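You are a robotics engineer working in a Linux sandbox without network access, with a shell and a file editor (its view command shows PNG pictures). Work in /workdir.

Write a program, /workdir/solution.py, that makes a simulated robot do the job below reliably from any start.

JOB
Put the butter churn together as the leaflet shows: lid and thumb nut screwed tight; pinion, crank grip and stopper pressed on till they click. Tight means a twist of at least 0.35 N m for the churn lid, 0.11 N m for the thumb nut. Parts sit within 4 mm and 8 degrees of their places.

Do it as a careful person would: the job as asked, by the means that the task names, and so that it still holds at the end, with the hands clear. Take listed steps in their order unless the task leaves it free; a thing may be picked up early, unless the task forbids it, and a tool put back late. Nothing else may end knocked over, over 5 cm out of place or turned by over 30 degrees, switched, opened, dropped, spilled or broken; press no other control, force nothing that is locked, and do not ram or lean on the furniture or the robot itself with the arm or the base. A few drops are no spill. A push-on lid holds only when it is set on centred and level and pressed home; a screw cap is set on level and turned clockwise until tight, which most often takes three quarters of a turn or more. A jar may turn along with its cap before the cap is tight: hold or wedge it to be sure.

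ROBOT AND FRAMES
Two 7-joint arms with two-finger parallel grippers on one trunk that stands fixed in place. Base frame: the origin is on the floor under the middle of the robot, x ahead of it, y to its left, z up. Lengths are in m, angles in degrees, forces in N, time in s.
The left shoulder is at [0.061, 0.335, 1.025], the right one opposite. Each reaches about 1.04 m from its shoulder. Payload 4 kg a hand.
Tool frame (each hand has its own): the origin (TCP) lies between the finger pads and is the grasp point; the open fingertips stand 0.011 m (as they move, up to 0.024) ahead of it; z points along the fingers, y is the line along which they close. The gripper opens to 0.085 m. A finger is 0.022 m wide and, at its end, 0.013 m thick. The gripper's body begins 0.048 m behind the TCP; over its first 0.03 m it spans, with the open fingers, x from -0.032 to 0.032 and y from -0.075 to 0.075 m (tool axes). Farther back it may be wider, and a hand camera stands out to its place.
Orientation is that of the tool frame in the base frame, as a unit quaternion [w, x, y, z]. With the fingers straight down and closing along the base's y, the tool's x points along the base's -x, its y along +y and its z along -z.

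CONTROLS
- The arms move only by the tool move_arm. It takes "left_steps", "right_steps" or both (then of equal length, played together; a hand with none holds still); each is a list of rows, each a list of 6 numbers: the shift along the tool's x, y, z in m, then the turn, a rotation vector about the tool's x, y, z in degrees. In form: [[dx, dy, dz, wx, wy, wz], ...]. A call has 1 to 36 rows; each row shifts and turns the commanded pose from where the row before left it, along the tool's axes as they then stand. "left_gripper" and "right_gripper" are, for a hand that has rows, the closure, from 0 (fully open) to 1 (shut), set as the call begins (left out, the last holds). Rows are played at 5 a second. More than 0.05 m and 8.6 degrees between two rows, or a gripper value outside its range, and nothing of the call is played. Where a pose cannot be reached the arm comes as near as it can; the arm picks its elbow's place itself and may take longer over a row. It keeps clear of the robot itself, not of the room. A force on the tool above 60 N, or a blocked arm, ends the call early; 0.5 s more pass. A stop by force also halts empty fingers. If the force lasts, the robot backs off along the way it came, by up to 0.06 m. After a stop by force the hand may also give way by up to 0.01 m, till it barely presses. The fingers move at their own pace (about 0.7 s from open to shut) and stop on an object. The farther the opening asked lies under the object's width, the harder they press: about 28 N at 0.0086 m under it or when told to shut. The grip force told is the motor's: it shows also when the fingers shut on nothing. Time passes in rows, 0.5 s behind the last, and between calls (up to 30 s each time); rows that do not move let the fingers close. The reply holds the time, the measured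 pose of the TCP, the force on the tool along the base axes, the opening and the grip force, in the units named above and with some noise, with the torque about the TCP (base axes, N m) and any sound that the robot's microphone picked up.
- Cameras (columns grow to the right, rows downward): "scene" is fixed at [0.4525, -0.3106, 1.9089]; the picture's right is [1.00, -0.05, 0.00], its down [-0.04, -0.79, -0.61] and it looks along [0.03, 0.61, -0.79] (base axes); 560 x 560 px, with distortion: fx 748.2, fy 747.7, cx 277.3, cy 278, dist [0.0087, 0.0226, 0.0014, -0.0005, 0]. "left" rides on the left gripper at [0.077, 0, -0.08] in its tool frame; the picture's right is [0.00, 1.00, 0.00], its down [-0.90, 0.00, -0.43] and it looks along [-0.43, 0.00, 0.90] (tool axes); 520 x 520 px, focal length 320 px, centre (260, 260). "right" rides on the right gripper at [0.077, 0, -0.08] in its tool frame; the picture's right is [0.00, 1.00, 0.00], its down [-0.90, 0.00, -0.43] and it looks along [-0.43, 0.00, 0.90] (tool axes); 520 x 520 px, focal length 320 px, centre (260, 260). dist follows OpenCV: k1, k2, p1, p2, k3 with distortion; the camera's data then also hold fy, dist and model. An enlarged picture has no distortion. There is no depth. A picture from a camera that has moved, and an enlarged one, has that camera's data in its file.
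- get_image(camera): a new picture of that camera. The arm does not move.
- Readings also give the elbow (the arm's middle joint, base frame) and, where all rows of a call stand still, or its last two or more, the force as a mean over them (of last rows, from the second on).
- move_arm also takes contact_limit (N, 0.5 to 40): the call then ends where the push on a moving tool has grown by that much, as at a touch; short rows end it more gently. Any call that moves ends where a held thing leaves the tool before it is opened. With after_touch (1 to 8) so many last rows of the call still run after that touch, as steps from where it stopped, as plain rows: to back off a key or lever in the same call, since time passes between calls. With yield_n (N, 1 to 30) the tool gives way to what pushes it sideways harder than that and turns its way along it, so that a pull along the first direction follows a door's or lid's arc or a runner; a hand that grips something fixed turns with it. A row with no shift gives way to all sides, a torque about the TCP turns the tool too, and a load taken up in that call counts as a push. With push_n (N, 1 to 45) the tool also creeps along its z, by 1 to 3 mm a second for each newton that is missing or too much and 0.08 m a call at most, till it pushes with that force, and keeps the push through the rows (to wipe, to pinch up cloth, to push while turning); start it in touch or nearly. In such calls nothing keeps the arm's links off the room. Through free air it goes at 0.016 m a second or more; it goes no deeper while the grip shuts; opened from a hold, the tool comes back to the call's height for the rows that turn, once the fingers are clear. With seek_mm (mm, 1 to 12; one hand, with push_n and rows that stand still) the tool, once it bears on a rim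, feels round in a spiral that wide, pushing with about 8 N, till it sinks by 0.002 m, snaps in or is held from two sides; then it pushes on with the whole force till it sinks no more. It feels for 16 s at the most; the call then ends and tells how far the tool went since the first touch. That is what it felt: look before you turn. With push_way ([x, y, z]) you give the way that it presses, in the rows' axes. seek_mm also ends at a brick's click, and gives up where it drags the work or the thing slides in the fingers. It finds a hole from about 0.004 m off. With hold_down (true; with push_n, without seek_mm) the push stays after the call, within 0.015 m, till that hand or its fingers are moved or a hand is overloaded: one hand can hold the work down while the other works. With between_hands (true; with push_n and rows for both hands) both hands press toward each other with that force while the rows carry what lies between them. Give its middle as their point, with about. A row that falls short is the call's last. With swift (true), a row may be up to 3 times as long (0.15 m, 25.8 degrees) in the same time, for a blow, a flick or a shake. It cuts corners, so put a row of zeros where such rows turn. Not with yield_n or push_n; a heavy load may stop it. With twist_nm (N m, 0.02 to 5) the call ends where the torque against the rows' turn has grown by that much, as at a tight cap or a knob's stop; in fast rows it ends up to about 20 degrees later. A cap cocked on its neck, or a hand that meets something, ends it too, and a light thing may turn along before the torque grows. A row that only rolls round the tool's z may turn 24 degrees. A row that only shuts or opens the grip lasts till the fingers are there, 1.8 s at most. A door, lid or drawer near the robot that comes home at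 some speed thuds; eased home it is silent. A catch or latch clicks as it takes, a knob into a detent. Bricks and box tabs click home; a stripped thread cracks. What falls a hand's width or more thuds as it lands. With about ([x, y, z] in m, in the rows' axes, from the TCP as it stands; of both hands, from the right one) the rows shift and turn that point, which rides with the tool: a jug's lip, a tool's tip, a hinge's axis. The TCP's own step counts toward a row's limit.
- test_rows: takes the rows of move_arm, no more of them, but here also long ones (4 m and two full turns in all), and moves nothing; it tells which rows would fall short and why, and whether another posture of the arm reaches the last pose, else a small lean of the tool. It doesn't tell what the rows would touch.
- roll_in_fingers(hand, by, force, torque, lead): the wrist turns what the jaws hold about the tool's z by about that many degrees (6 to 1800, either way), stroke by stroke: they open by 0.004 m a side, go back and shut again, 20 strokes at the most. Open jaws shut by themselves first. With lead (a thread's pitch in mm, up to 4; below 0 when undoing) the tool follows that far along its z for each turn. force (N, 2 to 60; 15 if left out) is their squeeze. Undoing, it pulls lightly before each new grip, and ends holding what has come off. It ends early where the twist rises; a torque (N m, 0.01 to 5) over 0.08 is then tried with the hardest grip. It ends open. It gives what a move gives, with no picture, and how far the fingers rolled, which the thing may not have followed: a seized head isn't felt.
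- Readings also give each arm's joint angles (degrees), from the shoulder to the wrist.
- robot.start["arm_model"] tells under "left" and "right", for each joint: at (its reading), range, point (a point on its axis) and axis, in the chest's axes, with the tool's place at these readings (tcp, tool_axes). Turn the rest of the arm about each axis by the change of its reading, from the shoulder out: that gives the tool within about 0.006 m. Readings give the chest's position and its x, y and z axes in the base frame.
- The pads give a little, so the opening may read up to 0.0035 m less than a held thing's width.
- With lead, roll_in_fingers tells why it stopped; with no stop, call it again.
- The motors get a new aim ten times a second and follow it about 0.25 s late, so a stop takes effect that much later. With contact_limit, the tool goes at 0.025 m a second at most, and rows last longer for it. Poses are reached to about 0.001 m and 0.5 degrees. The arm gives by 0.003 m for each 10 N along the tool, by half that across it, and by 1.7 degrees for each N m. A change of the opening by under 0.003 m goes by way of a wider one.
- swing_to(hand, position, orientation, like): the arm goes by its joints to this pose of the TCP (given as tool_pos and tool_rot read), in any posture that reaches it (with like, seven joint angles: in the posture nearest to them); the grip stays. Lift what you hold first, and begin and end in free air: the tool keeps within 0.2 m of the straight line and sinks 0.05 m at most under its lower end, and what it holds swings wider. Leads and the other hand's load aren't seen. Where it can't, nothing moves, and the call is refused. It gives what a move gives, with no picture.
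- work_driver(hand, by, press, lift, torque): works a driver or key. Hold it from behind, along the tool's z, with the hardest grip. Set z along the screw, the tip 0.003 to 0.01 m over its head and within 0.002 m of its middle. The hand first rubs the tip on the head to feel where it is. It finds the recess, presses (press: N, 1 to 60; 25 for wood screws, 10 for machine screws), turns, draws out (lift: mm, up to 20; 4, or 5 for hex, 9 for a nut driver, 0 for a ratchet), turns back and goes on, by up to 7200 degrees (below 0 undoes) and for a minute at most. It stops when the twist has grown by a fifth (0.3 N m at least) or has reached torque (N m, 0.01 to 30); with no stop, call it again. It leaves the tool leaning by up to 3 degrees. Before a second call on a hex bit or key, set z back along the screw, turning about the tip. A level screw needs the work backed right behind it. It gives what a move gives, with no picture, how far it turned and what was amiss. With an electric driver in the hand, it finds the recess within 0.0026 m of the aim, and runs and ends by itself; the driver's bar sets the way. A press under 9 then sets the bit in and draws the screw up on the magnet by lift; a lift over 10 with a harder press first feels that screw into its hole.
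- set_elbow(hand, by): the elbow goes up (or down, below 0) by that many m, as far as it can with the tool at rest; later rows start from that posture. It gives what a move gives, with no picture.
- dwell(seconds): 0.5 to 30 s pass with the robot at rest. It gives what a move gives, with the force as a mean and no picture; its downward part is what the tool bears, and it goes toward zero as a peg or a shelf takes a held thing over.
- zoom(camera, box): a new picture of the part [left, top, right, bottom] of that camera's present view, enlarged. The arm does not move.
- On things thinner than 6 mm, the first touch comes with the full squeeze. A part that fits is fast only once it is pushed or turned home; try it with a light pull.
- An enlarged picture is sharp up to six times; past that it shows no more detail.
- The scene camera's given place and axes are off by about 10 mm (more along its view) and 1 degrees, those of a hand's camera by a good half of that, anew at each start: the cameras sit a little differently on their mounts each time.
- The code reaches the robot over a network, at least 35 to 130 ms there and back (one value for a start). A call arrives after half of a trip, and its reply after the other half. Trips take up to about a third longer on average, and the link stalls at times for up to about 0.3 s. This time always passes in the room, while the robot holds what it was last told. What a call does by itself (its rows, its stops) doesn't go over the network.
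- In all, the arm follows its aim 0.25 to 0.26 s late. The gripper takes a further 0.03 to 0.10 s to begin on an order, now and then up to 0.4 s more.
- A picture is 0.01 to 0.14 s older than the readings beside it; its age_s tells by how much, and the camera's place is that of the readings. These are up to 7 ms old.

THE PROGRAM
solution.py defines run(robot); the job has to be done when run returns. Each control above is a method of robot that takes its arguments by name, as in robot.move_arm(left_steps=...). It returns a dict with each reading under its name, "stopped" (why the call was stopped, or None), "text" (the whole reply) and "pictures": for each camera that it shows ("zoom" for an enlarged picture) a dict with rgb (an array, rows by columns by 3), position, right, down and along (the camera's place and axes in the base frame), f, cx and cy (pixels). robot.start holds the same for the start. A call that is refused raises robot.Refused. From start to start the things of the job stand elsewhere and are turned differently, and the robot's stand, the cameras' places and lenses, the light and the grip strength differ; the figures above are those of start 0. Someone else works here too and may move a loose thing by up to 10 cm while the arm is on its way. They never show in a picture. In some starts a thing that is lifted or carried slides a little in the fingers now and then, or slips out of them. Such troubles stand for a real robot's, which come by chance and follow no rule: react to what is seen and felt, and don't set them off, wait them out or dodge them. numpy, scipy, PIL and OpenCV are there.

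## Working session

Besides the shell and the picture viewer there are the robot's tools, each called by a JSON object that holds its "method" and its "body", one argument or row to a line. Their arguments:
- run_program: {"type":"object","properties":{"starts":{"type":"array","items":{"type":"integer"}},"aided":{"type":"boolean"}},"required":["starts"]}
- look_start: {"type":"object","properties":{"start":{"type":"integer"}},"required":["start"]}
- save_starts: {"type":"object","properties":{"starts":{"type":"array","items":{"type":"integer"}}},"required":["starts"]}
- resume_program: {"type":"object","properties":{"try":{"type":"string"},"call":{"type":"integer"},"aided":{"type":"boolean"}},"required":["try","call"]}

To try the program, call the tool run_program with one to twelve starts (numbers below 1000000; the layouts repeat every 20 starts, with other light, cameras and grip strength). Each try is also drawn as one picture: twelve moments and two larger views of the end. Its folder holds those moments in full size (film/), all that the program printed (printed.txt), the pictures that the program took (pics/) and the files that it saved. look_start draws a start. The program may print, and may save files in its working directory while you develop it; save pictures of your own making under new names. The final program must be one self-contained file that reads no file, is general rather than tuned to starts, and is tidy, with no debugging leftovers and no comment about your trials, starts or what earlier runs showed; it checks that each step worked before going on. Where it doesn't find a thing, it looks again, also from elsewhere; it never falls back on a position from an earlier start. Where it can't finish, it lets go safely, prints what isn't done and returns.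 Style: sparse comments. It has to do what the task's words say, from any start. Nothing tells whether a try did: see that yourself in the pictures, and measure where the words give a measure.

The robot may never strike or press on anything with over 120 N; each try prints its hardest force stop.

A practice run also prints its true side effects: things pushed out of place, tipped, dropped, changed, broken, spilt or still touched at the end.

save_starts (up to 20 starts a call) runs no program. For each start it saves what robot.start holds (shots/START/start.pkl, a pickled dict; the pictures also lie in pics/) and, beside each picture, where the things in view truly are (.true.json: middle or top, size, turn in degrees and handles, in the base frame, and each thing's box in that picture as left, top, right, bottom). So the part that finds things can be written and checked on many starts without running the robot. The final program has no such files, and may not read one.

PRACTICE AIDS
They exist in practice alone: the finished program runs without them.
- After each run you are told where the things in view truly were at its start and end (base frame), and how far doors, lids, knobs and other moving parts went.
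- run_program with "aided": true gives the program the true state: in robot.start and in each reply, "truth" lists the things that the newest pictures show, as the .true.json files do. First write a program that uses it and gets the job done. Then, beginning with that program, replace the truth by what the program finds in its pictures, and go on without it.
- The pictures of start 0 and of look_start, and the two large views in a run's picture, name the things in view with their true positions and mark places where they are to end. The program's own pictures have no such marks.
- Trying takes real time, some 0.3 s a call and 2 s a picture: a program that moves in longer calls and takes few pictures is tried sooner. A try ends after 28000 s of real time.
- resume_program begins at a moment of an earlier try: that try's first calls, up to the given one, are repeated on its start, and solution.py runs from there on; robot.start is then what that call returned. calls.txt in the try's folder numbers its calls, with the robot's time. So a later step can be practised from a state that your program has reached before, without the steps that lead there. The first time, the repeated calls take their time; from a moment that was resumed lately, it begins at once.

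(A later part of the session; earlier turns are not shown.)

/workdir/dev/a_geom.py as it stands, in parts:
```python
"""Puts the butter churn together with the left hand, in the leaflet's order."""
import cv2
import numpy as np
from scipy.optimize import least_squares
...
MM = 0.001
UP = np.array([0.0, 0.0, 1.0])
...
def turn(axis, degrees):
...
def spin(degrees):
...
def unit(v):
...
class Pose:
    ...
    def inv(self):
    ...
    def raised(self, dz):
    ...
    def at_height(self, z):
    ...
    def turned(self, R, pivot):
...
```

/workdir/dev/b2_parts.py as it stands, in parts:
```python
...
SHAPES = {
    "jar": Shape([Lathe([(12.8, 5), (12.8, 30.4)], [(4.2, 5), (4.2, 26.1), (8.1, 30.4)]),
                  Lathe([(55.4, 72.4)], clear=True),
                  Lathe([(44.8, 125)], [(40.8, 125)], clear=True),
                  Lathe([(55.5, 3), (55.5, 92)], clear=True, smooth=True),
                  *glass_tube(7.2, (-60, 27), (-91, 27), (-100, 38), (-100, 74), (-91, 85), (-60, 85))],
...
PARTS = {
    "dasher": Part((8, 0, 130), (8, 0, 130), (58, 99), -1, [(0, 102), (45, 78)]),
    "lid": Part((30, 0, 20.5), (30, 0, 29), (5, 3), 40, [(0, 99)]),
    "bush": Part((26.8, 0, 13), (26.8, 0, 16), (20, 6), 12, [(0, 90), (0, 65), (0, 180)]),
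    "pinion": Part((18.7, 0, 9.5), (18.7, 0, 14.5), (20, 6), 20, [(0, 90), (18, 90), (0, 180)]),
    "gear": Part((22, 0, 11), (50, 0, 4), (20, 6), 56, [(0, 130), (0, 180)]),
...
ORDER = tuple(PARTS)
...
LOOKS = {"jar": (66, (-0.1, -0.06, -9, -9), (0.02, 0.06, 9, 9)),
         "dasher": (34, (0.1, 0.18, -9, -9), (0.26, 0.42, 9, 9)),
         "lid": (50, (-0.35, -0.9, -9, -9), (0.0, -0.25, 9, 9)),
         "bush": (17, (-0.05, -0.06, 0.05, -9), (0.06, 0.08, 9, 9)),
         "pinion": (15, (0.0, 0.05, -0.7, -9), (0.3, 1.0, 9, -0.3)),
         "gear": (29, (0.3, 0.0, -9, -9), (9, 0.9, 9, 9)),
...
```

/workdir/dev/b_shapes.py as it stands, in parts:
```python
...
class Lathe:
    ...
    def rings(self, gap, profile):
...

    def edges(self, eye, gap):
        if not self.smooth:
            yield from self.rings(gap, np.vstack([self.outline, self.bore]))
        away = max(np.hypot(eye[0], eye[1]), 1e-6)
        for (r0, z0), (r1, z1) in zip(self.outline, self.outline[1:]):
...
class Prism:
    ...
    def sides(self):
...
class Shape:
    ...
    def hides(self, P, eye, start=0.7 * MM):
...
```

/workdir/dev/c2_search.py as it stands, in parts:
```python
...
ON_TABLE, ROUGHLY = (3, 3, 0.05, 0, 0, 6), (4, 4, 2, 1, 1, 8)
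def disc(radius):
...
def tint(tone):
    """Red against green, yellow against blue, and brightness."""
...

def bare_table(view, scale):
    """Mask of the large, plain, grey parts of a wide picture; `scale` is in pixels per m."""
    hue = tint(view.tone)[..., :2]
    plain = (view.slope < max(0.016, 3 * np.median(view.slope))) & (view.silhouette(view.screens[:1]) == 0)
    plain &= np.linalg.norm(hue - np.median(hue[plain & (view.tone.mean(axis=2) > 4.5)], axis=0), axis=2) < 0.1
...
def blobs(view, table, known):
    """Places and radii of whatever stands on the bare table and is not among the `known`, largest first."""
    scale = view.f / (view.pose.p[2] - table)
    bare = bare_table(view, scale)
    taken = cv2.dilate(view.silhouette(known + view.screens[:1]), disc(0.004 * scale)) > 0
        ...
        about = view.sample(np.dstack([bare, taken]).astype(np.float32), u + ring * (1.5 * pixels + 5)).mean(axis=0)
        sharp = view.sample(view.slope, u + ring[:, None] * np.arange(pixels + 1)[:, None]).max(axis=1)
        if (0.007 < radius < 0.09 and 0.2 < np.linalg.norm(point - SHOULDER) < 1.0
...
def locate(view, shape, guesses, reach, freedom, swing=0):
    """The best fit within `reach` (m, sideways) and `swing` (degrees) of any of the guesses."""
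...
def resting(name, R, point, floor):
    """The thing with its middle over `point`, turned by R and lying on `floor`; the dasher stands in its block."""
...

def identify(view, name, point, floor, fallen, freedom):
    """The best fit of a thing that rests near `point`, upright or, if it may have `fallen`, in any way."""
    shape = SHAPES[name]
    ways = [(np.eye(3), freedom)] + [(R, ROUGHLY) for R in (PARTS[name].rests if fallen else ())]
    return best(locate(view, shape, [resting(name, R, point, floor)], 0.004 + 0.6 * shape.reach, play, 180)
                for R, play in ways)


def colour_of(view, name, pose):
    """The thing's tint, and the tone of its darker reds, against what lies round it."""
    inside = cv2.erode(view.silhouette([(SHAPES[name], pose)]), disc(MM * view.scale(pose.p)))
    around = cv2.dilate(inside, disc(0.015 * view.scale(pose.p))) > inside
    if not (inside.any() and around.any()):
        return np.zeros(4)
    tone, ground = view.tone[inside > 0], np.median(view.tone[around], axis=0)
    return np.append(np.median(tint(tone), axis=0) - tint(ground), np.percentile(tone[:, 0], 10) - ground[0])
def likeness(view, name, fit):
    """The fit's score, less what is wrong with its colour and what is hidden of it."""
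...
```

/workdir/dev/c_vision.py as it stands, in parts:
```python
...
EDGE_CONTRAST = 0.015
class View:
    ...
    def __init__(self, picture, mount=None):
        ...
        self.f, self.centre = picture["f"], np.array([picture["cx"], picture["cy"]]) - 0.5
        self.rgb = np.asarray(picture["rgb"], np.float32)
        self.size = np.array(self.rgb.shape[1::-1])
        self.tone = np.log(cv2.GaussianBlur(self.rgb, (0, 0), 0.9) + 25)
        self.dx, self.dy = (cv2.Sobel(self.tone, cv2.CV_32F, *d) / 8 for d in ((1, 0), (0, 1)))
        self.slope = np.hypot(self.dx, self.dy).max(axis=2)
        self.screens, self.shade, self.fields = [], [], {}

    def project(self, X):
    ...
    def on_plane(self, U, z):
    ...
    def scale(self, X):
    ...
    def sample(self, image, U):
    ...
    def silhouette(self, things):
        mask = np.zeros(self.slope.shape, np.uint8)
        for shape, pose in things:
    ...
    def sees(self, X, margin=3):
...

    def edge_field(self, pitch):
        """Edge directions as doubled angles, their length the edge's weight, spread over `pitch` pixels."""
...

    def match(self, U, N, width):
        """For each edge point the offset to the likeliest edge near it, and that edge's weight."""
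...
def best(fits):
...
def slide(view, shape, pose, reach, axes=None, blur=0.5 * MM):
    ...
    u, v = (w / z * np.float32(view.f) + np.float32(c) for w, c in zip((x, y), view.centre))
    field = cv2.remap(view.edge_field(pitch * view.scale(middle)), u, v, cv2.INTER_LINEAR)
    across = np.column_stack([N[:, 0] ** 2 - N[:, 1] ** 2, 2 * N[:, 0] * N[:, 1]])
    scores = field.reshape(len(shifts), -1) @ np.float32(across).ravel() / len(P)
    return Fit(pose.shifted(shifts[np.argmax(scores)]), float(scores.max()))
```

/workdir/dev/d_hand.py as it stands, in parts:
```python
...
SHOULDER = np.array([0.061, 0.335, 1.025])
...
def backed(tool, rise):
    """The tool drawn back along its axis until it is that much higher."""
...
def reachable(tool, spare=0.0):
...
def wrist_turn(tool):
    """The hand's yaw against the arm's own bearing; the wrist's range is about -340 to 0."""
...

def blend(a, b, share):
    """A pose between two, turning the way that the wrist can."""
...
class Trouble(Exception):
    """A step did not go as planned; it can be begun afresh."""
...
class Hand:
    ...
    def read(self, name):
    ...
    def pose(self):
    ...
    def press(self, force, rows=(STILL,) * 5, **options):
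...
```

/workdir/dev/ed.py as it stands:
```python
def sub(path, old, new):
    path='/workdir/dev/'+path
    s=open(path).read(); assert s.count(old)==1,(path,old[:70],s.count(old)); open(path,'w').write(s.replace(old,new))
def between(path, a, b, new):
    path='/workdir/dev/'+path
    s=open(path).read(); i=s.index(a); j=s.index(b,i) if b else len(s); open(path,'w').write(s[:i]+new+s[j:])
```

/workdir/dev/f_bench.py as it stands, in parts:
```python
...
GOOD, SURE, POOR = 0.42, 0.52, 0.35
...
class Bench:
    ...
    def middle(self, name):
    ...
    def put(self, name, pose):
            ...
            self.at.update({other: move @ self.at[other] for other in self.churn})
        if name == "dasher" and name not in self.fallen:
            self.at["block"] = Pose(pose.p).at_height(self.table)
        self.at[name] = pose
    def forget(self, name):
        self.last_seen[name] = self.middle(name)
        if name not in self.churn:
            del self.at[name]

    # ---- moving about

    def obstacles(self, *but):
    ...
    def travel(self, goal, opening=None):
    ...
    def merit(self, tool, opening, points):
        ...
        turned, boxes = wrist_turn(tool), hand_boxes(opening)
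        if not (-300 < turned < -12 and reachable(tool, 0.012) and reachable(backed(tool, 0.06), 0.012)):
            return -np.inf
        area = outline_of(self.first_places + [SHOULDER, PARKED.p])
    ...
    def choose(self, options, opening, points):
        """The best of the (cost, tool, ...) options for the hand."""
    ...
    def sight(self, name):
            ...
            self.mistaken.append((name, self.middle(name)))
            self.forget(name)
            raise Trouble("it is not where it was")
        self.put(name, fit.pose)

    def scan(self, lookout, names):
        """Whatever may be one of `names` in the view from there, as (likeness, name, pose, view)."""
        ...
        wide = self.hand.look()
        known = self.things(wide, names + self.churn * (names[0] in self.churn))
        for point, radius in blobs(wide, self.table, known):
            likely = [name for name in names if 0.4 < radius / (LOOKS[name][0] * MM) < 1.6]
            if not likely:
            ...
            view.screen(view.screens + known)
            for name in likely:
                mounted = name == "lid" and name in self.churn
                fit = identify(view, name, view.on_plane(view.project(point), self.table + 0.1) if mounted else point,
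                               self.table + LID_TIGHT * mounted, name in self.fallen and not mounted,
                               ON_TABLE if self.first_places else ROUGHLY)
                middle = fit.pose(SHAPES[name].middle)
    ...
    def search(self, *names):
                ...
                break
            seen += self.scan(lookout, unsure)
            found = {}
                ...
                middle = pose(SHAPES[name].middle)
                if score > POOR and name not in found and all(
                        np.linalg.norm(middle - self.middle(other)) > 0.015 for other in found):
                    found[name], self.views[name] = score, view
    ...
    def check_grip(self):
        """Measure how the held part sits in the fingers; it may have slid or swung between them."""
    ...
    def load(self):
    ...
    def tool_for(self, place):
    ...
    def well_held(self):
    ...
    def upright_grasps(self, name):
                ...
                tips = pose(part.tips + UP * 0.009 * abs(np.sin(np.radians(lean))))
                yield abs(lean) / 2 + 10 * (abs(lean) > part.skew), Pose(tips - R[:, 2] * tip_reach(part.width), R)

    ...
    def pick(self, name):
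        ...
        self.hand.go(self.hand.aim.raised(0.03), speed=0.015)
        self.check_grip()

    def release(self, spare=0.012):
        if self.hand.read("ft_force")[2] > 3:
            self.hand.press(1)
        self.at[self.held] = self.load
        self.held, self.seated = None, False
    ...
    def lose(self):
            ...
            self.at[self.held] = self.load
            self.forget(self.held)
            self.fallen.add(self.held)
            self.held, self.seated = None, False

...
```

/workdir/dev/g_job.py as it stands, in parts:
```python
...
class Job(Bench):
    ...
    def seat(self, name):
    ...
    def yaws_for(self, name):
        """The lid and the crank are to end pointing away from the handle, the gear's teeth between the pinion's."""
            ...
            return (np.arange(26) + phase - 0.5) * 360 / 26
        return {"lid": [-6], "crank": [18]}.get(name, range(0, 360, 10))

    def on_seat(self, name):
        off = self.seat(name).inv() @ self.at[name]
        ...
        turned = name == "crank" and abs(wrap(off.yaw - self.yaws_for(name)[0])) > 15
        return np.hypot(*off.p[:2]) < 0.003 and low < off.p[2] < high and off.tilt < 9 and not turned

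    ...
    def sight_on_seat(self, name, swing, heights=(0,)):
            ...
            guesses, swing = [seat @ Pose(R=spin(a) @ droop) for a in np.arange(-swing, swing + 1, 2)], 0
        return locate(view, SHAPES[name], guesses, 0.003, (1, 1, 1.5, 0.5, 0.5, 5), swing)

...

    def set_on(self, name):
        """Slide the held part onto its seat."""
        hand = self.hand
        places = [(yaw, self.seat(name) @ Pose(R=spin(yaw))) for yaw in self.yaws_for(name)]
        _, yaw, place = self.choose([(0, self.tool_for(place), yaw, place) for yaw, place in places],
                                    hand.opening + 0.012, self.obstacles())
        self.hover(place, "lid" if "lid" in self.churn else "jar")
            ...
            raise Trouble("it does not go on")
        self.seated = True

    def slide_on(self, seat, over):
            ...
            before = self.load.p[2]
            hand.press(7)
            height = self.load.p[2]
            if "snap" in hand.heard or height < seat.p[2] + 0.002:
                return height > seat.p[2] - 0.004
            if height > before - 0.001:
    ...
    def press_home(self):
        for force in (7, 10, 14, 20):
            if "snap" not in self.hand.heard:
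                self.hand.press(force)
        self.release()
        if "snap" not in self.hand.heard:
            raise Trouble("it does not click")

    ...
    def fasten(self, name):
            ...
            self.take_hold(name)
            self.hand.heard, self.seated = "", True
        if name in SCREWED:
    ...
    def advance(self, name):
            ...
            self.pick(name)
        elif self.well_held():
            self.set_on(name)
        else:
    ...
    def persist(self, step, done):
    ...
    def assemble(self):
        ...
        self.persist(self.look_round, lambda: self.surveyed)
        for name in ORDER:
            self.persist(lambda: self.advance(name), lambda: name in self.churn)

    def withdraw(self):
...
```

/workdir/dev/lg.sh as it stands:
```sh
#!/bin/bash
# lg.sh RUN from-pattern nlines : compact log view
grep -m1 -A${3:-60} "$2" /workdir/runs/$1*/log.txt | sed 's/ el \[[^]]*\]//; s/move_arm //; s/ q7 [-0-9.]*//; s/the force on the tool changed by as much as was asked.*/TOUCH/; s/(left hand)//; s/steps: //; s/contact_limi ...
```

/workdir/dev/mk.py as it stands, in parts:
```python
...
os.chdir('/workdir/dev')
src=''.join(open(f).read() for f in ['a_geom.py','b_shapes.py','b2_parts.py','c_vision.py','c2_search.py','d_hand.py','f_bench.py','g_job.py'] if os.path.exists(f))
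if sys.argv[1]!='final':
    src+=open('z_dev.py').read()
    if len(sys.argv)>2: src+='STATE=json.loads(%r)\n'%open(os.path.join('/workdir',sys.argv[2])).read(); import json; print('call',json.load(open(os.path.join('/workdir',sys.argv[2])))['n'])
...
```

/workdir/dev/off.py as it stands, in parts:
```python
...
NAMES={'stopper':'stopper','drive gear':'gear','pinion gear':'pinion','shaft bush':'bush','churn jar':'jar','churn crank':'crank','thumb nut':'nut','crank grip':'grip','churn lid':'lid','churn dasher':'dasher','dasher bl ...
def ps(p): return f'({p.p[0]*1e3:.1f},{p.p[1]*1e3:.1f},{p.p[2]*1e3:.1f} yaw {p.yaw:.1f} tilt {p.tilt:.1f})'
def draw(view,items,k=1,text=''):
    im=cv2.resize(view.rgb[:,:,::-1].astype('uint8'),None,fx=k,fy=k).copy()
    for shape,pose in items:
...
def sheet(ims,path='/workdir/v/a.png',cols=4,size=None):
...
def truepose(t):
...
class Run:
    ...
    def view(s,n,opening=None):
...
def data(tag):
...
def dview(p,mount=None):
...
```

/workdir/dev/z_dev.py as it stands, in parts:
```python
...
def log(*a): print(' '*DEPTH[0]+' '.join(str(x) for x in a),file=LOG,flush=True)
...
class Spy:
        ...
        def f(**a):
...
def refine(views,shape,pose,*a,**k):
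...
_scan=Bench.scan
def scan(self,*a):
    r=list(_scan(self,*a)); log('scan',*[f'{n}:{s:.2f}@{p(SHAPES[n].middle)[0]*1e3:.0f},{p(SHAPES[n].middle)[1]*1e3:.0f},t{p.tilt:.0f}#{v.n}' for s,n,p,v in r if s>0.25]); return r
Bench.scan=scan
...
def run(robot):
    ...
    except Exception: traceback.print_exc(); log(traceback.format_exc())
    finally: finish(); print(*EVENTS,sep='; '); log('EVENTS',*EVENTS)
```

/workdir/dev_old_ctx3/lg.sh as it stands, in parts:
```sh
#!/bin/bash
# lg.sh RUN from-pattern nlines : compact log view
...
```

```bash
cd /workdir; python3 - <<'E'
exec(open('/workdir/dev/ed.py').read())
sub('a_geom.py','import cv2\n','from functools import lru_cache\n\nimport cv2\n')
sub('b_shapes.py','''    def edges(self, eye, gap):
        if not self.smooth:
            yield from self.rings(gap, np.vstack([self.outline, self.bore]))
        away =''','''    def rims(self, gap):
        return () if self.smooth else self.rings(gap, np.vstack([self.outline, self.bore]))

    def flanks(self, eye, gap):
        away =''')
sub('b_shapes.py','''    def edges(self, eye, gap):
        for a, b in self.sides():''','''    def flanks(self, eye, gap):
        return ()

    def rims(self, gap):
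        for a, b in self.sides():''')
between('b_shapes.py','''    def edges(self, eye, gap):
        """Points''',None,'''    @lru_cache(maxsize=64)
    def rims(self, gap):
        found = [(s.pose(p), t @ s.pose.R.T) for s in self.solids for p, t in s.rims(gap)]
        return tuple(np.vstack(part) for part in zip(*found))

    @lru_cache(maxsize=8)
    def edges_from(self, eye, gap):
        found = [(s.pose(p), t @ s.pose.R.T) for s in self.solids for p, t in s.flanks(s.pose.inv()(eye), gap)]
        P, T = (np.vstack(part) for part in zip(self.rims(gap), *found))
        shown = ~self.hides(P + unit(eye - P) * 0.3 * MM + 0.1 * MM * unit(P - self.middle), eye)
        return P[shown], T[shown]

    def edges(self, eye, gap):
        """Points and directions of the edges that show from `eye`, in the shape's own frame."""
        return self.edges_from(tuple(np.round(eye / 0.004) * 0.004), gap)


''')
sub('c_vision.py','''        self.rgb = np.asarray(picture["rgb"], np.float32)
        self.size = np.array(self.rgb.shape[1::-1])
        self.tone = np.log(cv2.GaussianBlur(self.rgb, (0, 0), 0.9) + 25)
        self.dx, self.dy = (cv2.Sobel(self.tone, cv2.CV_32F, *d) / 8 for d in ((1, 0), (0, 1)))
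        self.slope = np.hypot(self.dx, self.dy).max(axis=2)
        self.screens, self.shade, self.fields = [], [], {}
''','''        self.tone = np.log(cv2.GaussianBlur(np.asarray(picture["rgb"], np.float32), (0, 0), 0.9) + 25)
        self.size = np.array(self.tone.shape[1::-1])
        self.screens, self.shade = [], []

    def gradients(self):
        return [cv2.Sobel(self.tone, cv2.CV_32F, *d) / 8 for d in ((1, 0), (0, 1))]
''')
sub('c_vision.py','np.zeros(self.slope.shape, np.uint8)','np.zeros(self.tone.shape[:2], np.uint8)')
between('c_vision.py','    def edge_field(','    def match(','''    @lru_cache(maxsize=4)
    def edge_field(self, pitch):
        """Edge directions as doubled angles, their length the edge's weight, spread over `pitch` pixels."""
        if pitch:
            return cv2.GaussianBlur(self.edge_field(0), (0, 0), 0.5 * pitch)
        dx, dy = (np.dstack([d.mean(axis=2), 1.4 * (d - d.mean(axis=2, keepdims=True))]) for d in self.gradients())
        xx, yy, xy = (dx * dx).sum(axis=2), (dy * dy).sum(axis=2), (dx * dy).sum(axis=2)
        return np.dstack([xx - yy, 2 * xy]) / (xx + yy + (1.5 * EDGE_CONTRAST) ** 2)[..., None]

''')
sub('c_vision.py','view.edge_field(pitch * view.scale(middle))','view.edge_field(max(1, round(pitch * view.scale(middle))))')
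sub('c2_search.py','''def bare_table(view, scale):''','''def bare_table(view, slope, scale):''')
sub('c2_search.py','(view.slope < max(0.016, 3 * np.median(view.slope)))','(slope < max(0.016, 3 * np.median(slope)))')
sub('c2_search.py','''    bare = bare_table(view, scale)''','''    slope = np.hypot(*view.gradients()).max(axis=2)
    bare = bare_table(view, slope, scale)''')
sub('c2_search.py','view.sample(view.slope, u','view.sample(slope, u')
sub('c2_search.py','''    inside = cv2.erode(view.silhouette([(SHAPES[name], pose)]), disc(MM * view.scale(pose.p)))
    around = cv2.dilate(inside, disc(0.015 * view.scale(pose.p))) > inside
    if not (inside.any() and around.any()):
        return np.zeros(4)
    tone, ground = view.tone[inside > 0], np.median(view.tone[around], axis=0)''','''    scale = view.scale(pose.p)
    inside = cv2.distanceTransform(view.silhouette([(SHAPES[name], pose)]), cv2.DIST_L2, 3) > MM * scale
    around = ~inside & (cv2.distanceTransform(np.uint8(~inside), cv2.DIST_L2, 3) < 0.015 * scale)
    if not (inside.any() and around.any()):
        return np.zeros(4)
    tone, ground = view.tone[inside], np.median(view.tone[around], axis=0)''')
sub('c2_search.py','''def colour_of(''','''def shows_hue(view, name, point, radius):
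    """Whether some of the patch about `point` has about the thing's hue."""
    _, least, most = LOOKS[name]
    ticks = np.linspace(-1.5, 1.5, 31) * radius
    patch = view.project(point + np.dstack([*np.meshgrid(ticks, ticks), np.zeros((31, 31))]))
    hue = (tint(view.sample(view.tone, patch)) - np.median(tint(view.tone[::8, ::8]), axis=(0, 1)))[..., :2]
    return (np.abs(hue - np.clip(hue, least[:2], most[:2])).max(axis=2) < 0.06).mean() > 0.03


def colour_of(''')
sub('f_bench.py','''            for name in likely:
                mounted''','''            for name in [name for name in likely if shows_hue(view, name, point, radius)]:
                mounted''')
sub('f_bench.py','''            seen += self.scan(lookout, unsure)''','''            seen += (entry for entry in self.scan(lookout, unsure) if entry[0] > POOR)''')
sub('f_bench.py','''                if score > POOR and name not in found and all(
                        np.linalg.norm(middle - self.middle(other)) > 0.015 for other in found):''','''                if name not in found and all(np.linalg.norm(middle - self.middle(other)) > 0.015 for other in found):''')
sub('z_dev.py','''    r=list(_scan(self,*a)); log(''','''    r=[e for e in _scan(self,*a) if e[0]>0.25]; log(''')
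sub('z_dev.py','''log('EVENTS',*EVENTS)''','''log('EVENTS',*EVENTS); import resource; log('RES',resource.getrusage(0).ru_maxrss//1000,'MB',round(time.process_time()),'s')''')
sub('off.py',"view.rgb[:,:,::-1].astype('uint8')","(np.exp(view.tone)-25).clip(0,255)[:,:,::-1].astype('uint8')")
E
python3 dev/t18.py | cut -c1-150 | grep -v "^$";  OMP_NUM_THREADS=1 OPENBLAS_NUM_THREADS=1 python3 dev/t18.py | head -1; python3 -c "import threadpoolctl"
```

```text
43.306208455 195.916 MB 53
jar:0.56 gear:0.84 dasher:0.62 pinion:0.44 stopper:0.30 bush:0.91 pinion:0.26 crank:0.31 stopper:0.49 crank:0.59 pinion:0.25 crank:0.59 grip:0.40 nut:
         1603359 function calls (1577382 primitive calls) in 28.422 seconds
   Ordered by: internal time
   List reduced from 315 to 12 due to restriction <12>
   ncalls  tottime  percall  cumtime  percall filename:lineno(function)
     1109    5.471    0.005   19.714    0.018 c_vision:158(slide)
     3783    4.769    0.001    4.769    0.001 {remap}
     2121    1.797    0.001    5.752    0.003 b_shapes:116(contains)
     3327    1.409    0.000    1.409    0.000 c_vision:169(<genexpr>)
    44195    1.354    0.000    1.354    0.000 {method 'reduce' of 'numpy.ufunc' objects}
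     2121    1.288    0.001    7.371    0.003 b_shapes:123(hides)
    41753    1.275    0.000    1.305    0.000 a_geom:53(__call__)
     3759    0.984    0.000    1.001    0.000 b_shapes:65(contains)
     2514    0.740    0.000    1.303    0.001 b_shapes:18(contains)
      170    0.560    0.003    7.287    0.043 c_vision:120(refine)
     4240    0.515    0.000    0.515    0.000 {built-in method numpy._core._multiarray_umath.interp}
    18947    0.500    0.000    1.779    0.000 b_shapes:37(flanks)
27.331777849 195.352 MB 53Traceback (most recent call last):
  File "<string>", line 1, in <module>
    import threadpoolctl
ModuleNotFoundError: No module named 'threadpoolctl'
```

```bash
cd /workdir; for s in 2 4 6 10; do echo start $s; dev/lg.sh 024_start$s "> fasten lid" 34 130 | grep "push_n: [123][0-9]\|TRUTH churn lid" | sed 's/ t[0-9.]* / /; s/ w 0.*//' | tail -n +2; done; grep -A7 "> slide_on" runs/024_start{2,4,6,10}/log.txt | grep -c "seek_mm"; grep -B1 "< shaft_tip" -A6 runs/024_start{2,6}/log.txt | grep "< shaft_tip\|contact_limit" | sed 's/.*log.txt//; s/ el .*stopped/ STOP/; s/ q7.*//' | cut -c1-150
```

```text
start 2
 #93 {23, push_n: 14.0, twist_nm: 0.17} (544.7,476.1,893.8 yaw 119.5 tilt 0.1) F [-0.2, 1.2, -0.2] Tz -0.12
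 #94 {6, push_n: 25.0} (545.1,475.2,893.8 yaw 115.4 tilt 0.0) F [-5.7, -0.7, 24.2] Tz 0.17
 #95 {6, push_n: 25.0} (545.4,474.9,893.7 yaw 111.2 tilt 0.2) F [-6.1, -2.3, 23.8] Tz 0.21
 #96 {6, push_n: 25.0} (545.6,474.9,893.7 yaw 106.9 tilt 0.1) F [-6.2, -1.9, 23.7] Tz 0.35
 #97 {6, push_n: 25.0} (546.1,475.4,893.7 yaw 102.9 tilt 0.1) F [-5.4, -0.9, 25.3] Tz 0.46
 #106 {6, push_n: 25.0} (546.8,476.0,893.9 yaw -80.6 tilt 0.0) F [-5.2, -0.9, 24.3] Tz 0.41
 #107 {6, push_n: 25.0} (547.3,476.3,893.8 yaw -84.8 tilt 0.2) F [-6.3, -1.8, 25.7] Tz 0.55
 TRUTH churn lid [0.547, 0.476, 0.896] -70.0 tilt 0 [0.853, 0.938]
start 4
 #100 {23, push_n: 14.0, twist_nm: 0.17} (588.6,533.8,895.7 yaw 106.0 tilt 0.2) F [-6.0, -0.2, 12.4] Tz 0.09
 #110 {23, push_n: 14.0, twist_nm: 0.17} (587.2,536.4,893.6 yaw 161.6 tilt 0.0) F [-1.2, 0.5, 0.8] Tz 0.02
 #111 {6, push_n: 25.0} (587.6,536.6,893.5 yaw 158.0 tilt 0.2) F [-6.4, -2.1, 27.2] Tz 0.36
 #112 {6, push_n: 25.0} (587.7,536.8,893.5 yaw 153.6 tilt 0.3) F [-6.8, -1.1, 25.4] Tz 0.47
 #113 {6, push_n: 25.0} (588.1,537.0,893.5 yaw 149.3 tilt 0.3) F [-3.6, -1.3, 23.1] Tz 0.62
 TRUTH churn lid [0.589, 0.536, 0.896] -16.0 tilt 0 [0.853, 0.938]
start 6
 #109 {23, push_n: 14.0, twist_nm: 0.17} (520.0,490.4,895.3 yaw 148.4 tilt 0.3) F [1.0, 1.7, 0.2] Tz -0.03
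 #110 {6, push_n: 25.0} (520.3,489.8,894.0 yaw 144.0 tilt 0.3) F [-5.2, -0.5, 25.7] Tz -0.04
 #111 {6, push_n: 25.0} (520.7,489.5,894.0 yaw 140.0 tilt 0.2) F [-3.7, -1.4, 24.9] Tz 0.23
 #112 {6, push_n: 25.0} (520.6,489.4,893.9 yaw 135.8 tilt 0.2) F [-3.8, -0.5, 23.9] Tz 0.33
 #113 {6, push_n: 25.0} (520.6,489.3,893.8 yaw 131.3 tilt 0.1) F [-3.7, 0.2, 25.5] Tz 0.39
 #114 {6, push_n: 25.0} (520.6,489.2,893.9 yaw 127.0 tilt 0.1) F [-1.0, -0.6, 23.6] Tz 0.52
 TRUTH churn lid [0.519, 0.49, 0.896] -40.0 tilt 0 [0.853, 0.938]
start 10
 #119 {23, push_n: 14.0, twist_nm: 0.17} (589.7,504.7,899.5 yaw 176.5 tilt 4.8) F [0.3, 0.3, 0.5] Tz -0.08
 #120 {6, push_n: 25.0} (590.1,504.7,897.5 yaw 172.6 tilt 4.5) F [-5.3, -0.8, 23.3] Tz 0.12
 #121 {6, push_n: 25.0} (591.0,504.7,894.8 yaw 168.4 tilt 4.4) F [-5.2, -1.9, 24.7] Tz 0.22
 #122 {6, push_n: 25.0} (591.6,504.6,894.8 yaw 164.0 tilt 4.1) F [-2.8, -1.2, 26.3] Tz 0.37
 #123 {6, push_n: 25.0} (592.4,503.9,894.8 yaw 159.4 tilt 3.8) F [-2.1, -0.6, 25.3] Tz 0.3
 #124 {6, push_n: 25.0} (593.3,503.3,894.7 yaw 154.8 tilt 3.7) F [-0.2, -2.3, 25.3] Tz 0.12
 #125 {6, push_n: 25.0} (593.3,502.9,894.6 yaw 150.8 tilt 3.6) F [0.0, -2.1, 25.3] Tz 0.46
 #126 {6, push_n: 25.0} (593.0,502.5,894.5 yaw 146.4 tilt 3.7) F [0.0, -1.1, 24.3] Tz 0.55
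 TRUTH churn lid [0.588, 0.505, 0.896] -22.0 tilt 0 [0.853, 0.938]
2
: < shaft_tip [0.5453 0.475  0.908 ] 
- #80 t269.9 move_arm {steps: 5, contact_limit: 6} (545.0,474.0,958.6 yaw -68.7 tilt 0.4) F [-0.1, -0.1, -2.8] Tz 0.02 w 0.0298
-  #81 t274.2 move_arm {steps: 15, contact_limit: 6} (545.2,474.0,902.1 yaw -68.7 tilt 0.5) F [0.2, -0.5, 2.6] Tz -0.01 w 0.0298
: < shaft_tip [0.5472 0.4781 0.908 ] 
- #126 t404.8 move_arm {steps: 8, contact_limit: 6} (546.6,477.8,951.5 yaw -50.9 tilt 0.7) F [-0.6, 0.4, 0.1] Tz 0.02 w 0.027
-  #127 t408.6 move_arm {steps: 12, contact_limit: 6} (547.2,477.1,909.6 yaw -50.9 tilt 0.5) F [-0.2, -2.7, 2.5] Tz 0.03 w 0.027
: < shaft_tip [0.5187 0.4904 0.908 ] 
- #96 t296.9 move_arm {steps: 6, contact_limit: 6} (518.1,491.2,959.0 yaw -51.2 tilt 0.3) F [-0.8, 0.4, -1.7] Tz 0.02 w 0.03
-  #97 t301.4 move_arm {steps: 15, contact_limit: 6} (518.3,490.1,901.7 yaw -51.2 tilt 0.5) F [0.2, -2.5, -0.1] Tz -0.01 w 0.03
: < shaft_tip [0.517  0.4918 0.908 ] 
- #135 t415.5 move_arm {steps: 8, contact_limit: 6} (514.0,495.1,952.0 yaw -20.7 tilt 7.5) F [0.6, -1.4, 1.8] Tz -0.04 w 0.0267
-  #136 t417.7 move_arm {steps: 12, contact_limit: 6} (514.6,493.0,946.3 yaw -20.7 tilt 7.5) F [1.1, -0.5, -0.3] Tz -0.04 w 0.0267
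-  #138 t423.0 move_arm {steps: 7, contact_limit: 6} (515.7,491.6,911.1 yaw -20.7 tilt 7.5) F [-1.5, -0.6, 4.7] Tz 0.01 w 0.0267
```

```bash
cd /workdir; python3 - <<'E'
exec(open('/workdir/dev/ed.py').read())
sub('c_vision.py','scores = field.reshape(len(shifts), -1) @ np.float32(across).ravel() / len(P)','scores = np.einsum("ij,j", field.reshape(len(shifts), -1), np.float32(across).ravel()) / len(P)')
between('c2_search.py','''    ways = [(np.eye(3), freedom)]''','''def shows_hue''','''    if fallen and name == "dasher":
        freedom = (3, 3, 0.5, 2.5, 2.5, 6)
    fits = []
    for R, play in [(np.eye(3), freedom)] + [(R, ROUGHLY) for R in (PARTS[name].rests if fallen else ())]:
        fits.append(locate(view, shape, [resting(name, R, point, floor)], 0.004 + 0.6 * shape.reach, play, 180))
    return best(fits)


''')
sub('c2_search.py','''    fits = []
    for R, play in [(np.eye(3), freedom)] + [(R, ROUGHLY) for R in (PARTS[name].rests if fallen else ())]:
        fits.append(locate(view, shape, [resting(name, R, point, floor)], 0.004 + 0.6 * shape.reach, play, 180))
    return best(fits)
''','''    ways = [(np.eye(3), freedom)] + [(R, ROUGHLY) for R in (PARTS[name].rests if fallen else ())]
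    return best(locate(view, shape, [resting(name, R, point, floor)], 0.004 + 0.6 * shape.reach, play, 180)
                for R, play in ways)
''')
sub('f_bench.py','''        if name == "dasher" and name not in self.fallen:
            self.at["block"] = Pose(pose.p).at_height(self.table)''','''        if name == "dasher" and pose.tilt < 6:
            self.at["block"] = Pose(pose.p).at_height(self.table)''')
sub('f_bench.py','''        if name not in self.churn:
            del self.at[name]
''','''        if name not in self.churn:
            del self.at[name]
            self.fallen.add(name)
''')
sub('f_bench.py','''            self.forget(self.held)
            self.fallen.add(self.held)
''','''            self.forget(self.held)
''')
sub('g_job.py','''                self.forget(name)
                self.fallen.add(name)
''','''                self.forget(name)
''')
sub('f_bench.py','''names + self.churn * (names[0] in self.churn))''','''names + self.churn * (names[0] in self.churn) + ["block"] * ("dasher" in names))''')
sub('d_hand.py','''def blend(a, b, share):''','''def workable(tool):
    """Whether the hand can come down to this pose and go back up."""
    return -300 < wrist_turn(tool) < -12 and reachable(tool, 0.012) and reachable(backed(tool, 0.06), 0.012)


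def blend(a, b, share):''')
sub('f_bench.py','''        if not (-300 < turned < -12 and reachable(tool, 0.012) and reachable(backed(tool, 0.06), 0.012)):
''','''        if not workable(tool):
''')
sub('f_bench.py','''yield abs(lean) / 2 + 10 * (abs(lean) > part.skew), Pose(''','''cost = abs(lean - 0.5) / 2 + 10 * (abs(lean) > part.skew)
                yield cost, Pose(''')
sub('g_job.py','''    def on_seat(self, name):''','''    def places(self, name):
        return [(yaw, self.seat(name) @ Pose(R=spin(yaw))) for yaw in self.yaws_for(name)]

    def reaches(self, places, in_hand):
        return any(workable(place @ in_hand.inv()) for _, place in places)

    def upright_grasps(self, name):
        """For a far seat the hand has to lean."""
        places = self.places(name)
        for cost, tool in super().upright_grasps(name):
            yield cost + 15 * (not self.reaches(places, tool.inv() @ self.at[name])), tool

    @property
    def clicked(self):
        return self.hand.heard.rfind("snap") > self.hand.heard.rfind("pop")

    def on_seat(self, name):''')
sub('g_job.py','"crank": [18]','"crank": [3]')
sub('g_job.py','''np.hypot(*off.p[:2]) < 0.003 and''','''np.hypot(*off.p[:2]) < 0.006 and''')
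sub('g_job.py','guesses, 0.003, (1, 1, 1.5, 0.5, 0.5, 5), swing)','guesses, 0.006, (1, 1, 0.7, 0.5, 0.5, 5), swing)')
sub('g_job.py','''        hand = self.hand
        places = [(yaw, self.seat(name) @ Pose(R=spin(yaw))) for yaw in self.yaws_for(name)]
        _, yaw, place = self.choose([(0, self.tool_for(place), yaw, place) for yaw, place in places],
                                    hand.opening + 0.012, self.obstacles())''','''        _, yaw, place = self.choose([(0, self.tool_for(place), yaw, place) for yaw, place in self.places(name)],
                                    self.hand.opening + 0.012, self.obstacles())''')
sub('g_job.py','''        self.check_grip()
        if not self.well_held():
            raise Trouble("it has slid in the fingers")
        hand.heard = ""
        self.travel(self.tool_for(over.raised(0.115 if name == "dasher" else 0.035)))
''','''        self.insist_on_grip()
        self.travel(self.tool_for(over.raised(0.115 if name == "dasher" else 0.035)))
        self.insist_on_grip()
''')
sub('g_job.py','''    def set_on(self, name):''','''    def insist_on_grip(self):
        self.check_grip()
        if not self.well_held():
            raise Trouble("it has slid in the fingers")

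    def set_on(self, name):''')
sub('g_job.py','''            hand.press(7)
            height = self.load.p[2]
            if "snap" in hand.heard or height < seat.p[2] + 0.002:
''','''            if not self.clicked:
                hand.press(7)
            height = self.load.p[2]
            if self.clicked or height < seat.p[2] + 0.002:
''')
sub('g_job.py','''        for force in (7, 10, 14, 20):
            if "snap" not in self.hand.heard:
                self.hand.press(force)
        self.release()
        if "snap" not in self.hand.heard:
''','''        for force in (7, 12, 18):
            if not self.clicked:
                self.hand.press(force)
        self.release()
        if not self.clicked:
''')
sub('g_job.py','''            self.hand.heard, self.seated = "", True''','''            self.seated = True''')
sub('g_job.py','''        elif self.well_held():
''','''        elif self.well_held() and self.reaches(self.places(name), self.in_hand):
''')
sub('g_job.py','''        for name in ORDER:
            self.persist(''','''        for name in ORDER:
            self.hand.heard = ""
            self.persist(''')
E
cat > dev/t19.py <<'E'
exec(open('/workdir/dev/off.py').read())
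R=Run('024_start13'); ims=[]
for n in (77,87,96,125):
    v=R.view(n); f=identify(v,'dasher',np.array([.431,.659,.76]),.7396,True,ON_TABLE); print(n,ps(f.pose),f.score,likeness(v,'dasher',f)); ims.append(draw(v,[(SHAPES['dasher'],f.pose)],text=f'{n} {f.score:.2f}'))
R=Run('024_start4')
for n in (262,265):
    v=R.view(n); print([(p.round(3),round(r,3)) for p,r in blobs(v,.74,[])]); ims.append(draw(v,[]))
sheet(ims,cols=3,size=420)
E
OMP_NUM_THREADS=1 python3 dev/t19.py; python3 dev/t18.py | head -1
```

```text
77 (429.9,663.6,747.7 yaw 15.2 tilt 3.4) 0.713602418944465 0.35723878258082864
87 (428.6,661.0,747.6 yaw 15.6 tilt 2.3) 0.4565563864929401 0.43521492307830595
96 (432.0,664.3,747.7 yaw 15.1 tilt 3.8) 0.6439555458483346 0.6439555458483346
125 (429.0,661.2,747.7 yaw 15.4 tilt 2.3) 0.47954052202654485 0.4624673512948375
[(array([0.647, 0.026, 0.776]), np.float64(0.065)), (array([ 0.646, -0.284,  0.765]), np.float64(0.046)), (array([ 0.856, -0.173,  0.766]), np.float64(0.048))]
[]
36.80432626 197.716 MB 53
```

View /workdir/v/a.png

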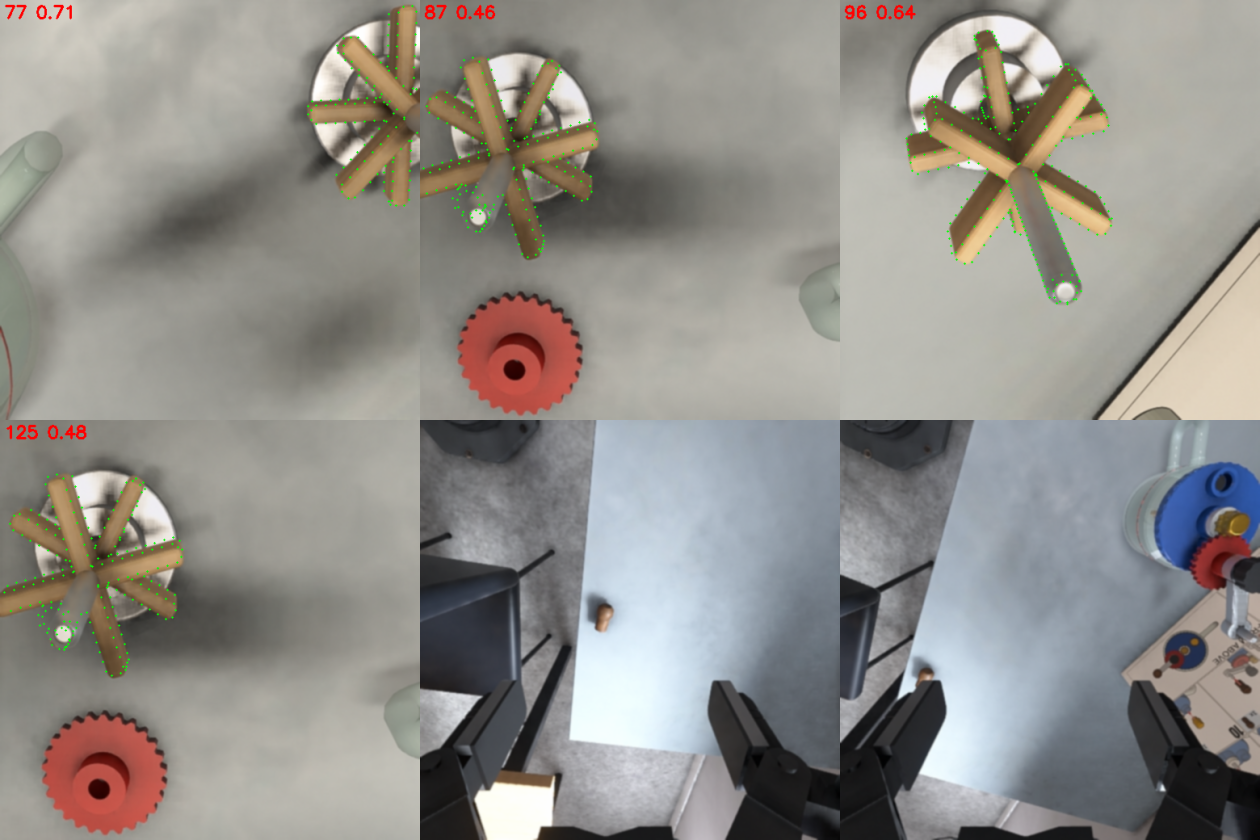

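```bash
cd /workdir; python3 - <<'E'
exec(open('/workdir/dev/ed.py').read())
between('c2_search.py','def bare_table','def spins','''def bare_table(view, slope, scale):
    """Masks of the large, plain, grey parts of a wide picture and of what the largest of them spans."""
    hue = tint(view.tone)[..., :2]
    plain = (slope < max(0.016, 3 * np.median(slope))) & (view.silhouette(view.screens[:1]) == 0)
    plain &= np.linalg.norm(hue - np.median(hue[plain & (view.tone.mean(axis=2) > 4.5)], axis=0), axis=2) < 0.1
    plain = cv2.morphologyEx(plain.astype(np.uint8), cv2.MORPH_OPEN, disc(0.005 * scale))
    _, labels, stats, _ = cv2.connectedComponentsWithStats(plain, connectivity=4)
    areas = np.append(0, stats[1:, cv2.CC_STAT_AREA])
    hull = cv2.convexHull(cv2.findNonZero(np.uint8(labels == areas.argmax())))
    return areas[labels] > 0.008 * scale ** 2, cv2.fillConvexPoly(0 * plain, hull, 1) > 0


def cores(mask, spacing):
    """The middles and radii of a mask's round patches, largest first; in pixels."""
    depth = cv2.GaussianBlur(cv2.distanceTransform(np.uint8(mask), cv2.DIST_L2, 5), (0, 0), 1)
    peaks = np.argwhere((depth == cv2.dilate(depth, disc(spacing))) & (depth > 3))
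    return sorted(((peak[::-1], depth[tuple(peak)]) for peak in peaks), key=lambda core: -core[1])


def blobs(view, table, known):
    """Places and radii of whatever stands on the bare table, or at its edge, and is not among the `known`."""
    scale = view.f / (view.pose.p[2] - table)
    slope = np.hypot(*view.gradients()).max(axis=2)
    bare, spanned = bare_table(view, slope, scale)
    taken = cv2.dilate(view.silhouette(known + view.screens[:1]), disc(0.004 * scale)) > 0
    ground, ring = np.float32(bare + 0.5 * taken), np.array([spin(a)[:2, 0] for a in range(0, 360, 10)])
    found = []
    for mask in (~bare & ~taken & spanned, ~bare & ~taken):
        for u, pixels in cores(mask, 0.008 * scale):
            radius = pixels / view.scale(view.on_plane(u, table))
            point = view.on_plane(u, table + 0.55 * radius)
            sharp = view.sample(slope, u + ring[:, None] * np.arange(pixels + 1)[:, None]).max(axis=1)
            if (0.007 < radius < 0.09 and 0.2 < np.linalg.norm(point - SHOULDER) < 1.0
                    and view.sample(ground, u + ring * (1.5 * pixels + 5)).mean() > 0.3
                    and np.percentile(sharp, 75) > 0.035
                    and all(np.linalg.norm(point - other) > 1.2 * size or radius > 1.2 * size for other, size in found)):
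                found.append((point, radius))
    return found


def leanings(pose, *angles):
    return [pose] + [pose.turned(turn(spin(b)[:, 0], a), pose.p) for a in angles for b in range(0, 360, 30)]


''')
between('c2_search.py','''    shape = SHAPES[name]
    if fallen and name == "dasher":''','def shows_hue','''    shape, upright = SHAPES[name], resting(name, np.eye(3), point, floor)
    ways = [(leanings(upright, 3.2), ROUGHLY) if fallen and name == "dasher" else ([upright], freedom)]
    ways += [([resting(name, R, point, floor)], ROUGHLY) for R in (PARTS[name].rests if fallen else ())]
    return best(locate(view, shape, guesses, 0.004 + 0.6 * shape.reach, play, 180) for guesses, play in ways)


''')
between('g_job.py','''        leaning = [guess.turned''','''    def sight_on_seat''','''        return best(refine([view], shape, pose, (0.3, 0.3, 0.3, 0.7, 0.7, 8), hinge=(0, 0, 0.012))
                    for pose in leanings(guess, 0.8, 1.6)).pose(UP * shape.height)

''')
E
OMP_NUM_THREADS=1 python3 dev/t19.py; ls dev/t1[0-6].py | xargs grep -l blobs; cat dev/t14.py | head -40
```

```text
77 (429.9,663.8,747.5 yaw 15.1 tilt 3.6) 0.7401975689157595 0.3880763567945474
87 (428.9,663.1,747.6 yaw 15.2 tilt 3.7) 0.6532361300250136 0.6358448256771875
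96 (432.3,664.4,747.3 yaw 15.1 tilt 3.8) 0.6426681610219791 0.6426681610219791
125 (429.3,663.0,747.6 yaw 15.2 tilt 3.7) 0.66533797052337 0.6479466661755439
[(array([0.705, 0.073, 0.754]), np.float64(0.026)), (array([0.647, 0.026, 0.776]), np.float64(0.065)), (array([ 0.646, -0.284,  0.765]), np.float64(0.046)), (array([ 0.856, -0.173,  0.766]), np.float64(0.048))]
[(array([0.597, 0.525, 0.768]), np.float64(0.05)), (array([0.816, 0.495, 0.758]), np.float64(0.034)), (array([0.696, 0.083, 0.748]), np.float64(0.015))]
exec(open('/workdir/dev/off.py').read())
ims=[]
for phase,want in (('first','pinion'),('first','stopper'),('dropped','pinion'),('dropped','stopper')):
  for tag in '7 8 9 11 13 14 15 16'.split():
    D,mount=data('021_start'+tag)
    T={NAMES[k]:t for k,t in [p for p in D if p['tag'].startswith(phase)][-1]['truth'].items() if k in NAMES}
    c=[(np.linalg.norm(np.array(T[want]['centre'][:2])-p['point'][:2])>0.012, np.linalg.norm(p['position']-p['point']),i) for i,p in enumerate(D) if p['tag']==phase+' zoom']
    bad,_,i=min(c); v=dview(D[i],mount); X=np.array(T[want]['centre'])
    c=v.project(X); h=0.028*v.scale(X); k=170/(2*h)
    M=np.float32([[k,0,85-k*c[0]],[0,k,85-k*c[1]]]); im=cv2.warpAffine(v.rgb[:,:,::-1].astype('uint8'),M,(170,170),flags=cv2.INTER_CUBIC)
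    cv2.putText(im,f"{tag}.{i} t{T[want]['tilt']}",(2,12),0,.45,(0,0,255),1); ims.append(im*(not bad))
sheet(ims,cols=8)
```

```bash
cd /workdir; python3 - <<'E'
exec(open('/workdir/dev/ed.py').read())
sub('c2_search.py','def identify(view, name, point, floor, fallen, freedom):','def identify(view, name, point, floor, fallen, freedom, doubt=0.0):')
sub('c2_search.py','''    return best(locate(view, shape, guesses, 0.004 + 0.6 * shape.reach, play, 180) for guesses, play in ways)''','''    reach = max(0.004 + 0.6 * shape.reach, doubt)
    return best(locate(view, shape, guesses, reach, play, 180) for guesses, play in ways)''')
sub('f_bench.py','''ON_TABLE if self.first_places else ROUGHLY)''','''ON_TABLE if self.first_places else ROUGHLY, 0.9 * radius)''')
sub('f_bench.py','''if 0.4 < radius / (LOOKS[name][0] * MM) < 1.6]''','''if 0.4 < radius / (LOOKS[name][0] * MM) < 2]''')
E
cat > dev/t20.py <<'E'
exec(open('/workdir/dev/off.py').read())
from collections import Counter
C=Counter()
for tag in '7 8 9 11 13 14 15 16'.split():
    D,mount=data('021_start'+tag)
    for phase in ('first','dropped'):
        T={NAMES[k]:t for k,t in [p for p in D if p['tag'].startswith(phase)][-1]['truth'].items() if k in NAMES and 'block' not in k}
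        hit=Counter(); nb=0
        for p in D:
            if p['tag']==phase+' wide':
                v=dview(p,mount); B=blobs(v,.74,[]); nb+=len(B); C['wide']+=1; C['blobs']+=len(B)
                for n,t in T.items():
                    c=np.array(t['centre']) if n!='jar' else truepose(t)(SHAPES[n].middle)
                    if v.sees(c[None],30)[0]:
                        ok=any(.4<r/LOOKS[n][0]/MM<2 and np.linalg.norm((q-c)[:2])<max(.004+.6*SHAPES[n].reach,.9*r)+.004 for q,r in B)
                        C[n,'in']+=1; C[n,'ok']+=ok; hit[n]+=ok
            if p['tag']==phase+' zoom':
                for n,t in T.items():
                    c=np.array(t['centre']) if n!='jar' else truepose(t)(SHAPES[n].middle)
                    if np.linalg.norm((p['point']-c)[:2])<.5*SHAPES[n].reach:
                        ok=shows_hue(dview(p,mount),n,p['point'],p.get('radius',LOOKS[n][0]*MM)); C[n,'z']+=1; C[n,'hue']+=ok
                        if not ok: print('hue',tag,phase,n,t['tilt'])
        print(tag,phase,[(n,T[n]['centre']) for n in T if hit[n]==0],end=' | ')
print(); print(C['wide'],C['blobs'],*[f"{n} {C[n,'ok']}/{C[n,'in']} hue {C[n,'hue']}/{C[n,'z']};" for n in LOOKS])
E
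time OMP_NUM_THREADS=1 python3 dev/t20.py
```

```text
7 first [] | 7 dropped [('nut', [0.677, -0.25, 0.013]), ('stopper', [0.424, 0.76, 0.751])] | 8 first [] | 8 dropped [] | hue 9 first dasher 0
9 first [] | 9 dropped [('grip', [0.796, 0.086, 0.752]), ('stopper', [0.317, 0.872, 0.751])] | 11 first [] | 11 dropped [('stopper', [0.433, 0.271, 0.011])] | hue 13 first dasher 0
hue 13 first dasher 0
13 first [] | hue 13 dropped dasher 3
13 dropped [('pinion', [0.2, 0.405, 0.009]), ('nut', [0.62, -0.164, 0.011])] | hue 14 first dasher 0
14 first [] | 14 dropped [] | 15 first [] | 15 dropped [('pinion', [0.426, 0.572, 0.749])] | 16 first [] | 16 dropped [] | 
64 981 jar 64/64 hue 62/62; dasher 31/31 hue 38/43; lid 35/48 hue 42/42; bush 43/46 hue 36/36; pinion 36/46 hue 21/21; gear 31/31 hue 28/28; crank 57/60 hue 46/46; nut 36/51 hue 28/28; grip 30/43 hue 22/22; stopper 26/33 hue 18/18;
real	0m17.004s
user	0m16.402s
sys	0m0.457s
```

```bash
cd /workdir; python3 - <<'E'
exec(open('/workdir/dev/ed.py').read())
between('c2_search.py','def shows_hue','def colour_of','''def shows_hue(view, name):
    """Whether any patch of the picture has about the thing's hue."""
    _, least, most = LOOKS[name]
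    hue = tint(view.tone[40:-40:4, 40:-40:4])[..., :2]
    hue -= np.median(hue, axis=(0, 1))
    return (np.abs(hue - np.clip(hue, least[:2], most[:2])).max(axis=2) < 0.06).mean() > 0.004


''')
sub('f_bench.py','shows_hue(view, name, point, radius)','shows_hue(view, name)')
sub('t20.py',"n,p['point'],p.get('radius',LOOKS[n][0]*MM))","n)")
sub('t20.py',"hit[n]+=ok","hit[n]+=ok; seen[n].append((v,c,B))")
sub('t20.py',"hit=Counter();","hit=Counter(); seen={n:[] for n in T};")
sub('t20.py',"        print(tag,phase,[(n,T[n]['centre']) for n in T if hit[n]==0],end=' | ')","""        for n in T:
            for v,c,B in seen[n]*int(hit[n]==0 and T[n]['centre'][2]>.7):
                im=draw(v,[])
                for q,r in B: cv2.circle(im,tuple(v.project(q).astype(int)),int(r*v.scale(q)),(0,255,0),1)
                u=v.project(c); im=cv2.getRectSubPix(im,(130,130),tuple(u)); im=cv2.resize(im,(300,300)); cv2.putText(im,f'{tag} {n}',(5,22),0,.7,(0,0,255),2); ims.append(im)""")
sub('t20.py',"C=Counter()","C=Counter(); ims=[]")
open('/workdir/dev/t20.py','a').write('sheet(ims)\n')
E
OMP_NUM_THREADS=1 python3 dev/t20.py;  OMP_NUM_THREADS=1 python3 - <<'E'
exec(open('/workdir/dev/off.py').read())
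E
```

```text
hue 8 dropped stopper 90
hue 9 first dasher 0
hue 13 first dasher 0
hue 13 first dasher 0
hue 13 dropped dasher 3
hue 14 first dasher 0
hue 15 first dasher 0
hue 16 first dasher 0

64 981 jar 64/64 hue 62/62; dasher 31/31 hue 36/43; lid 35/48 hue 42/42; bush 43/46 hue 36/36; pinion 36/46 hue 21/21; gear 31/31 hue 28/28; crank 57/60 hue 46/46; nut 36/51 hue 28/28; grip 30/43 hue 22/22; stopper 26/33 hue 17/18;
```

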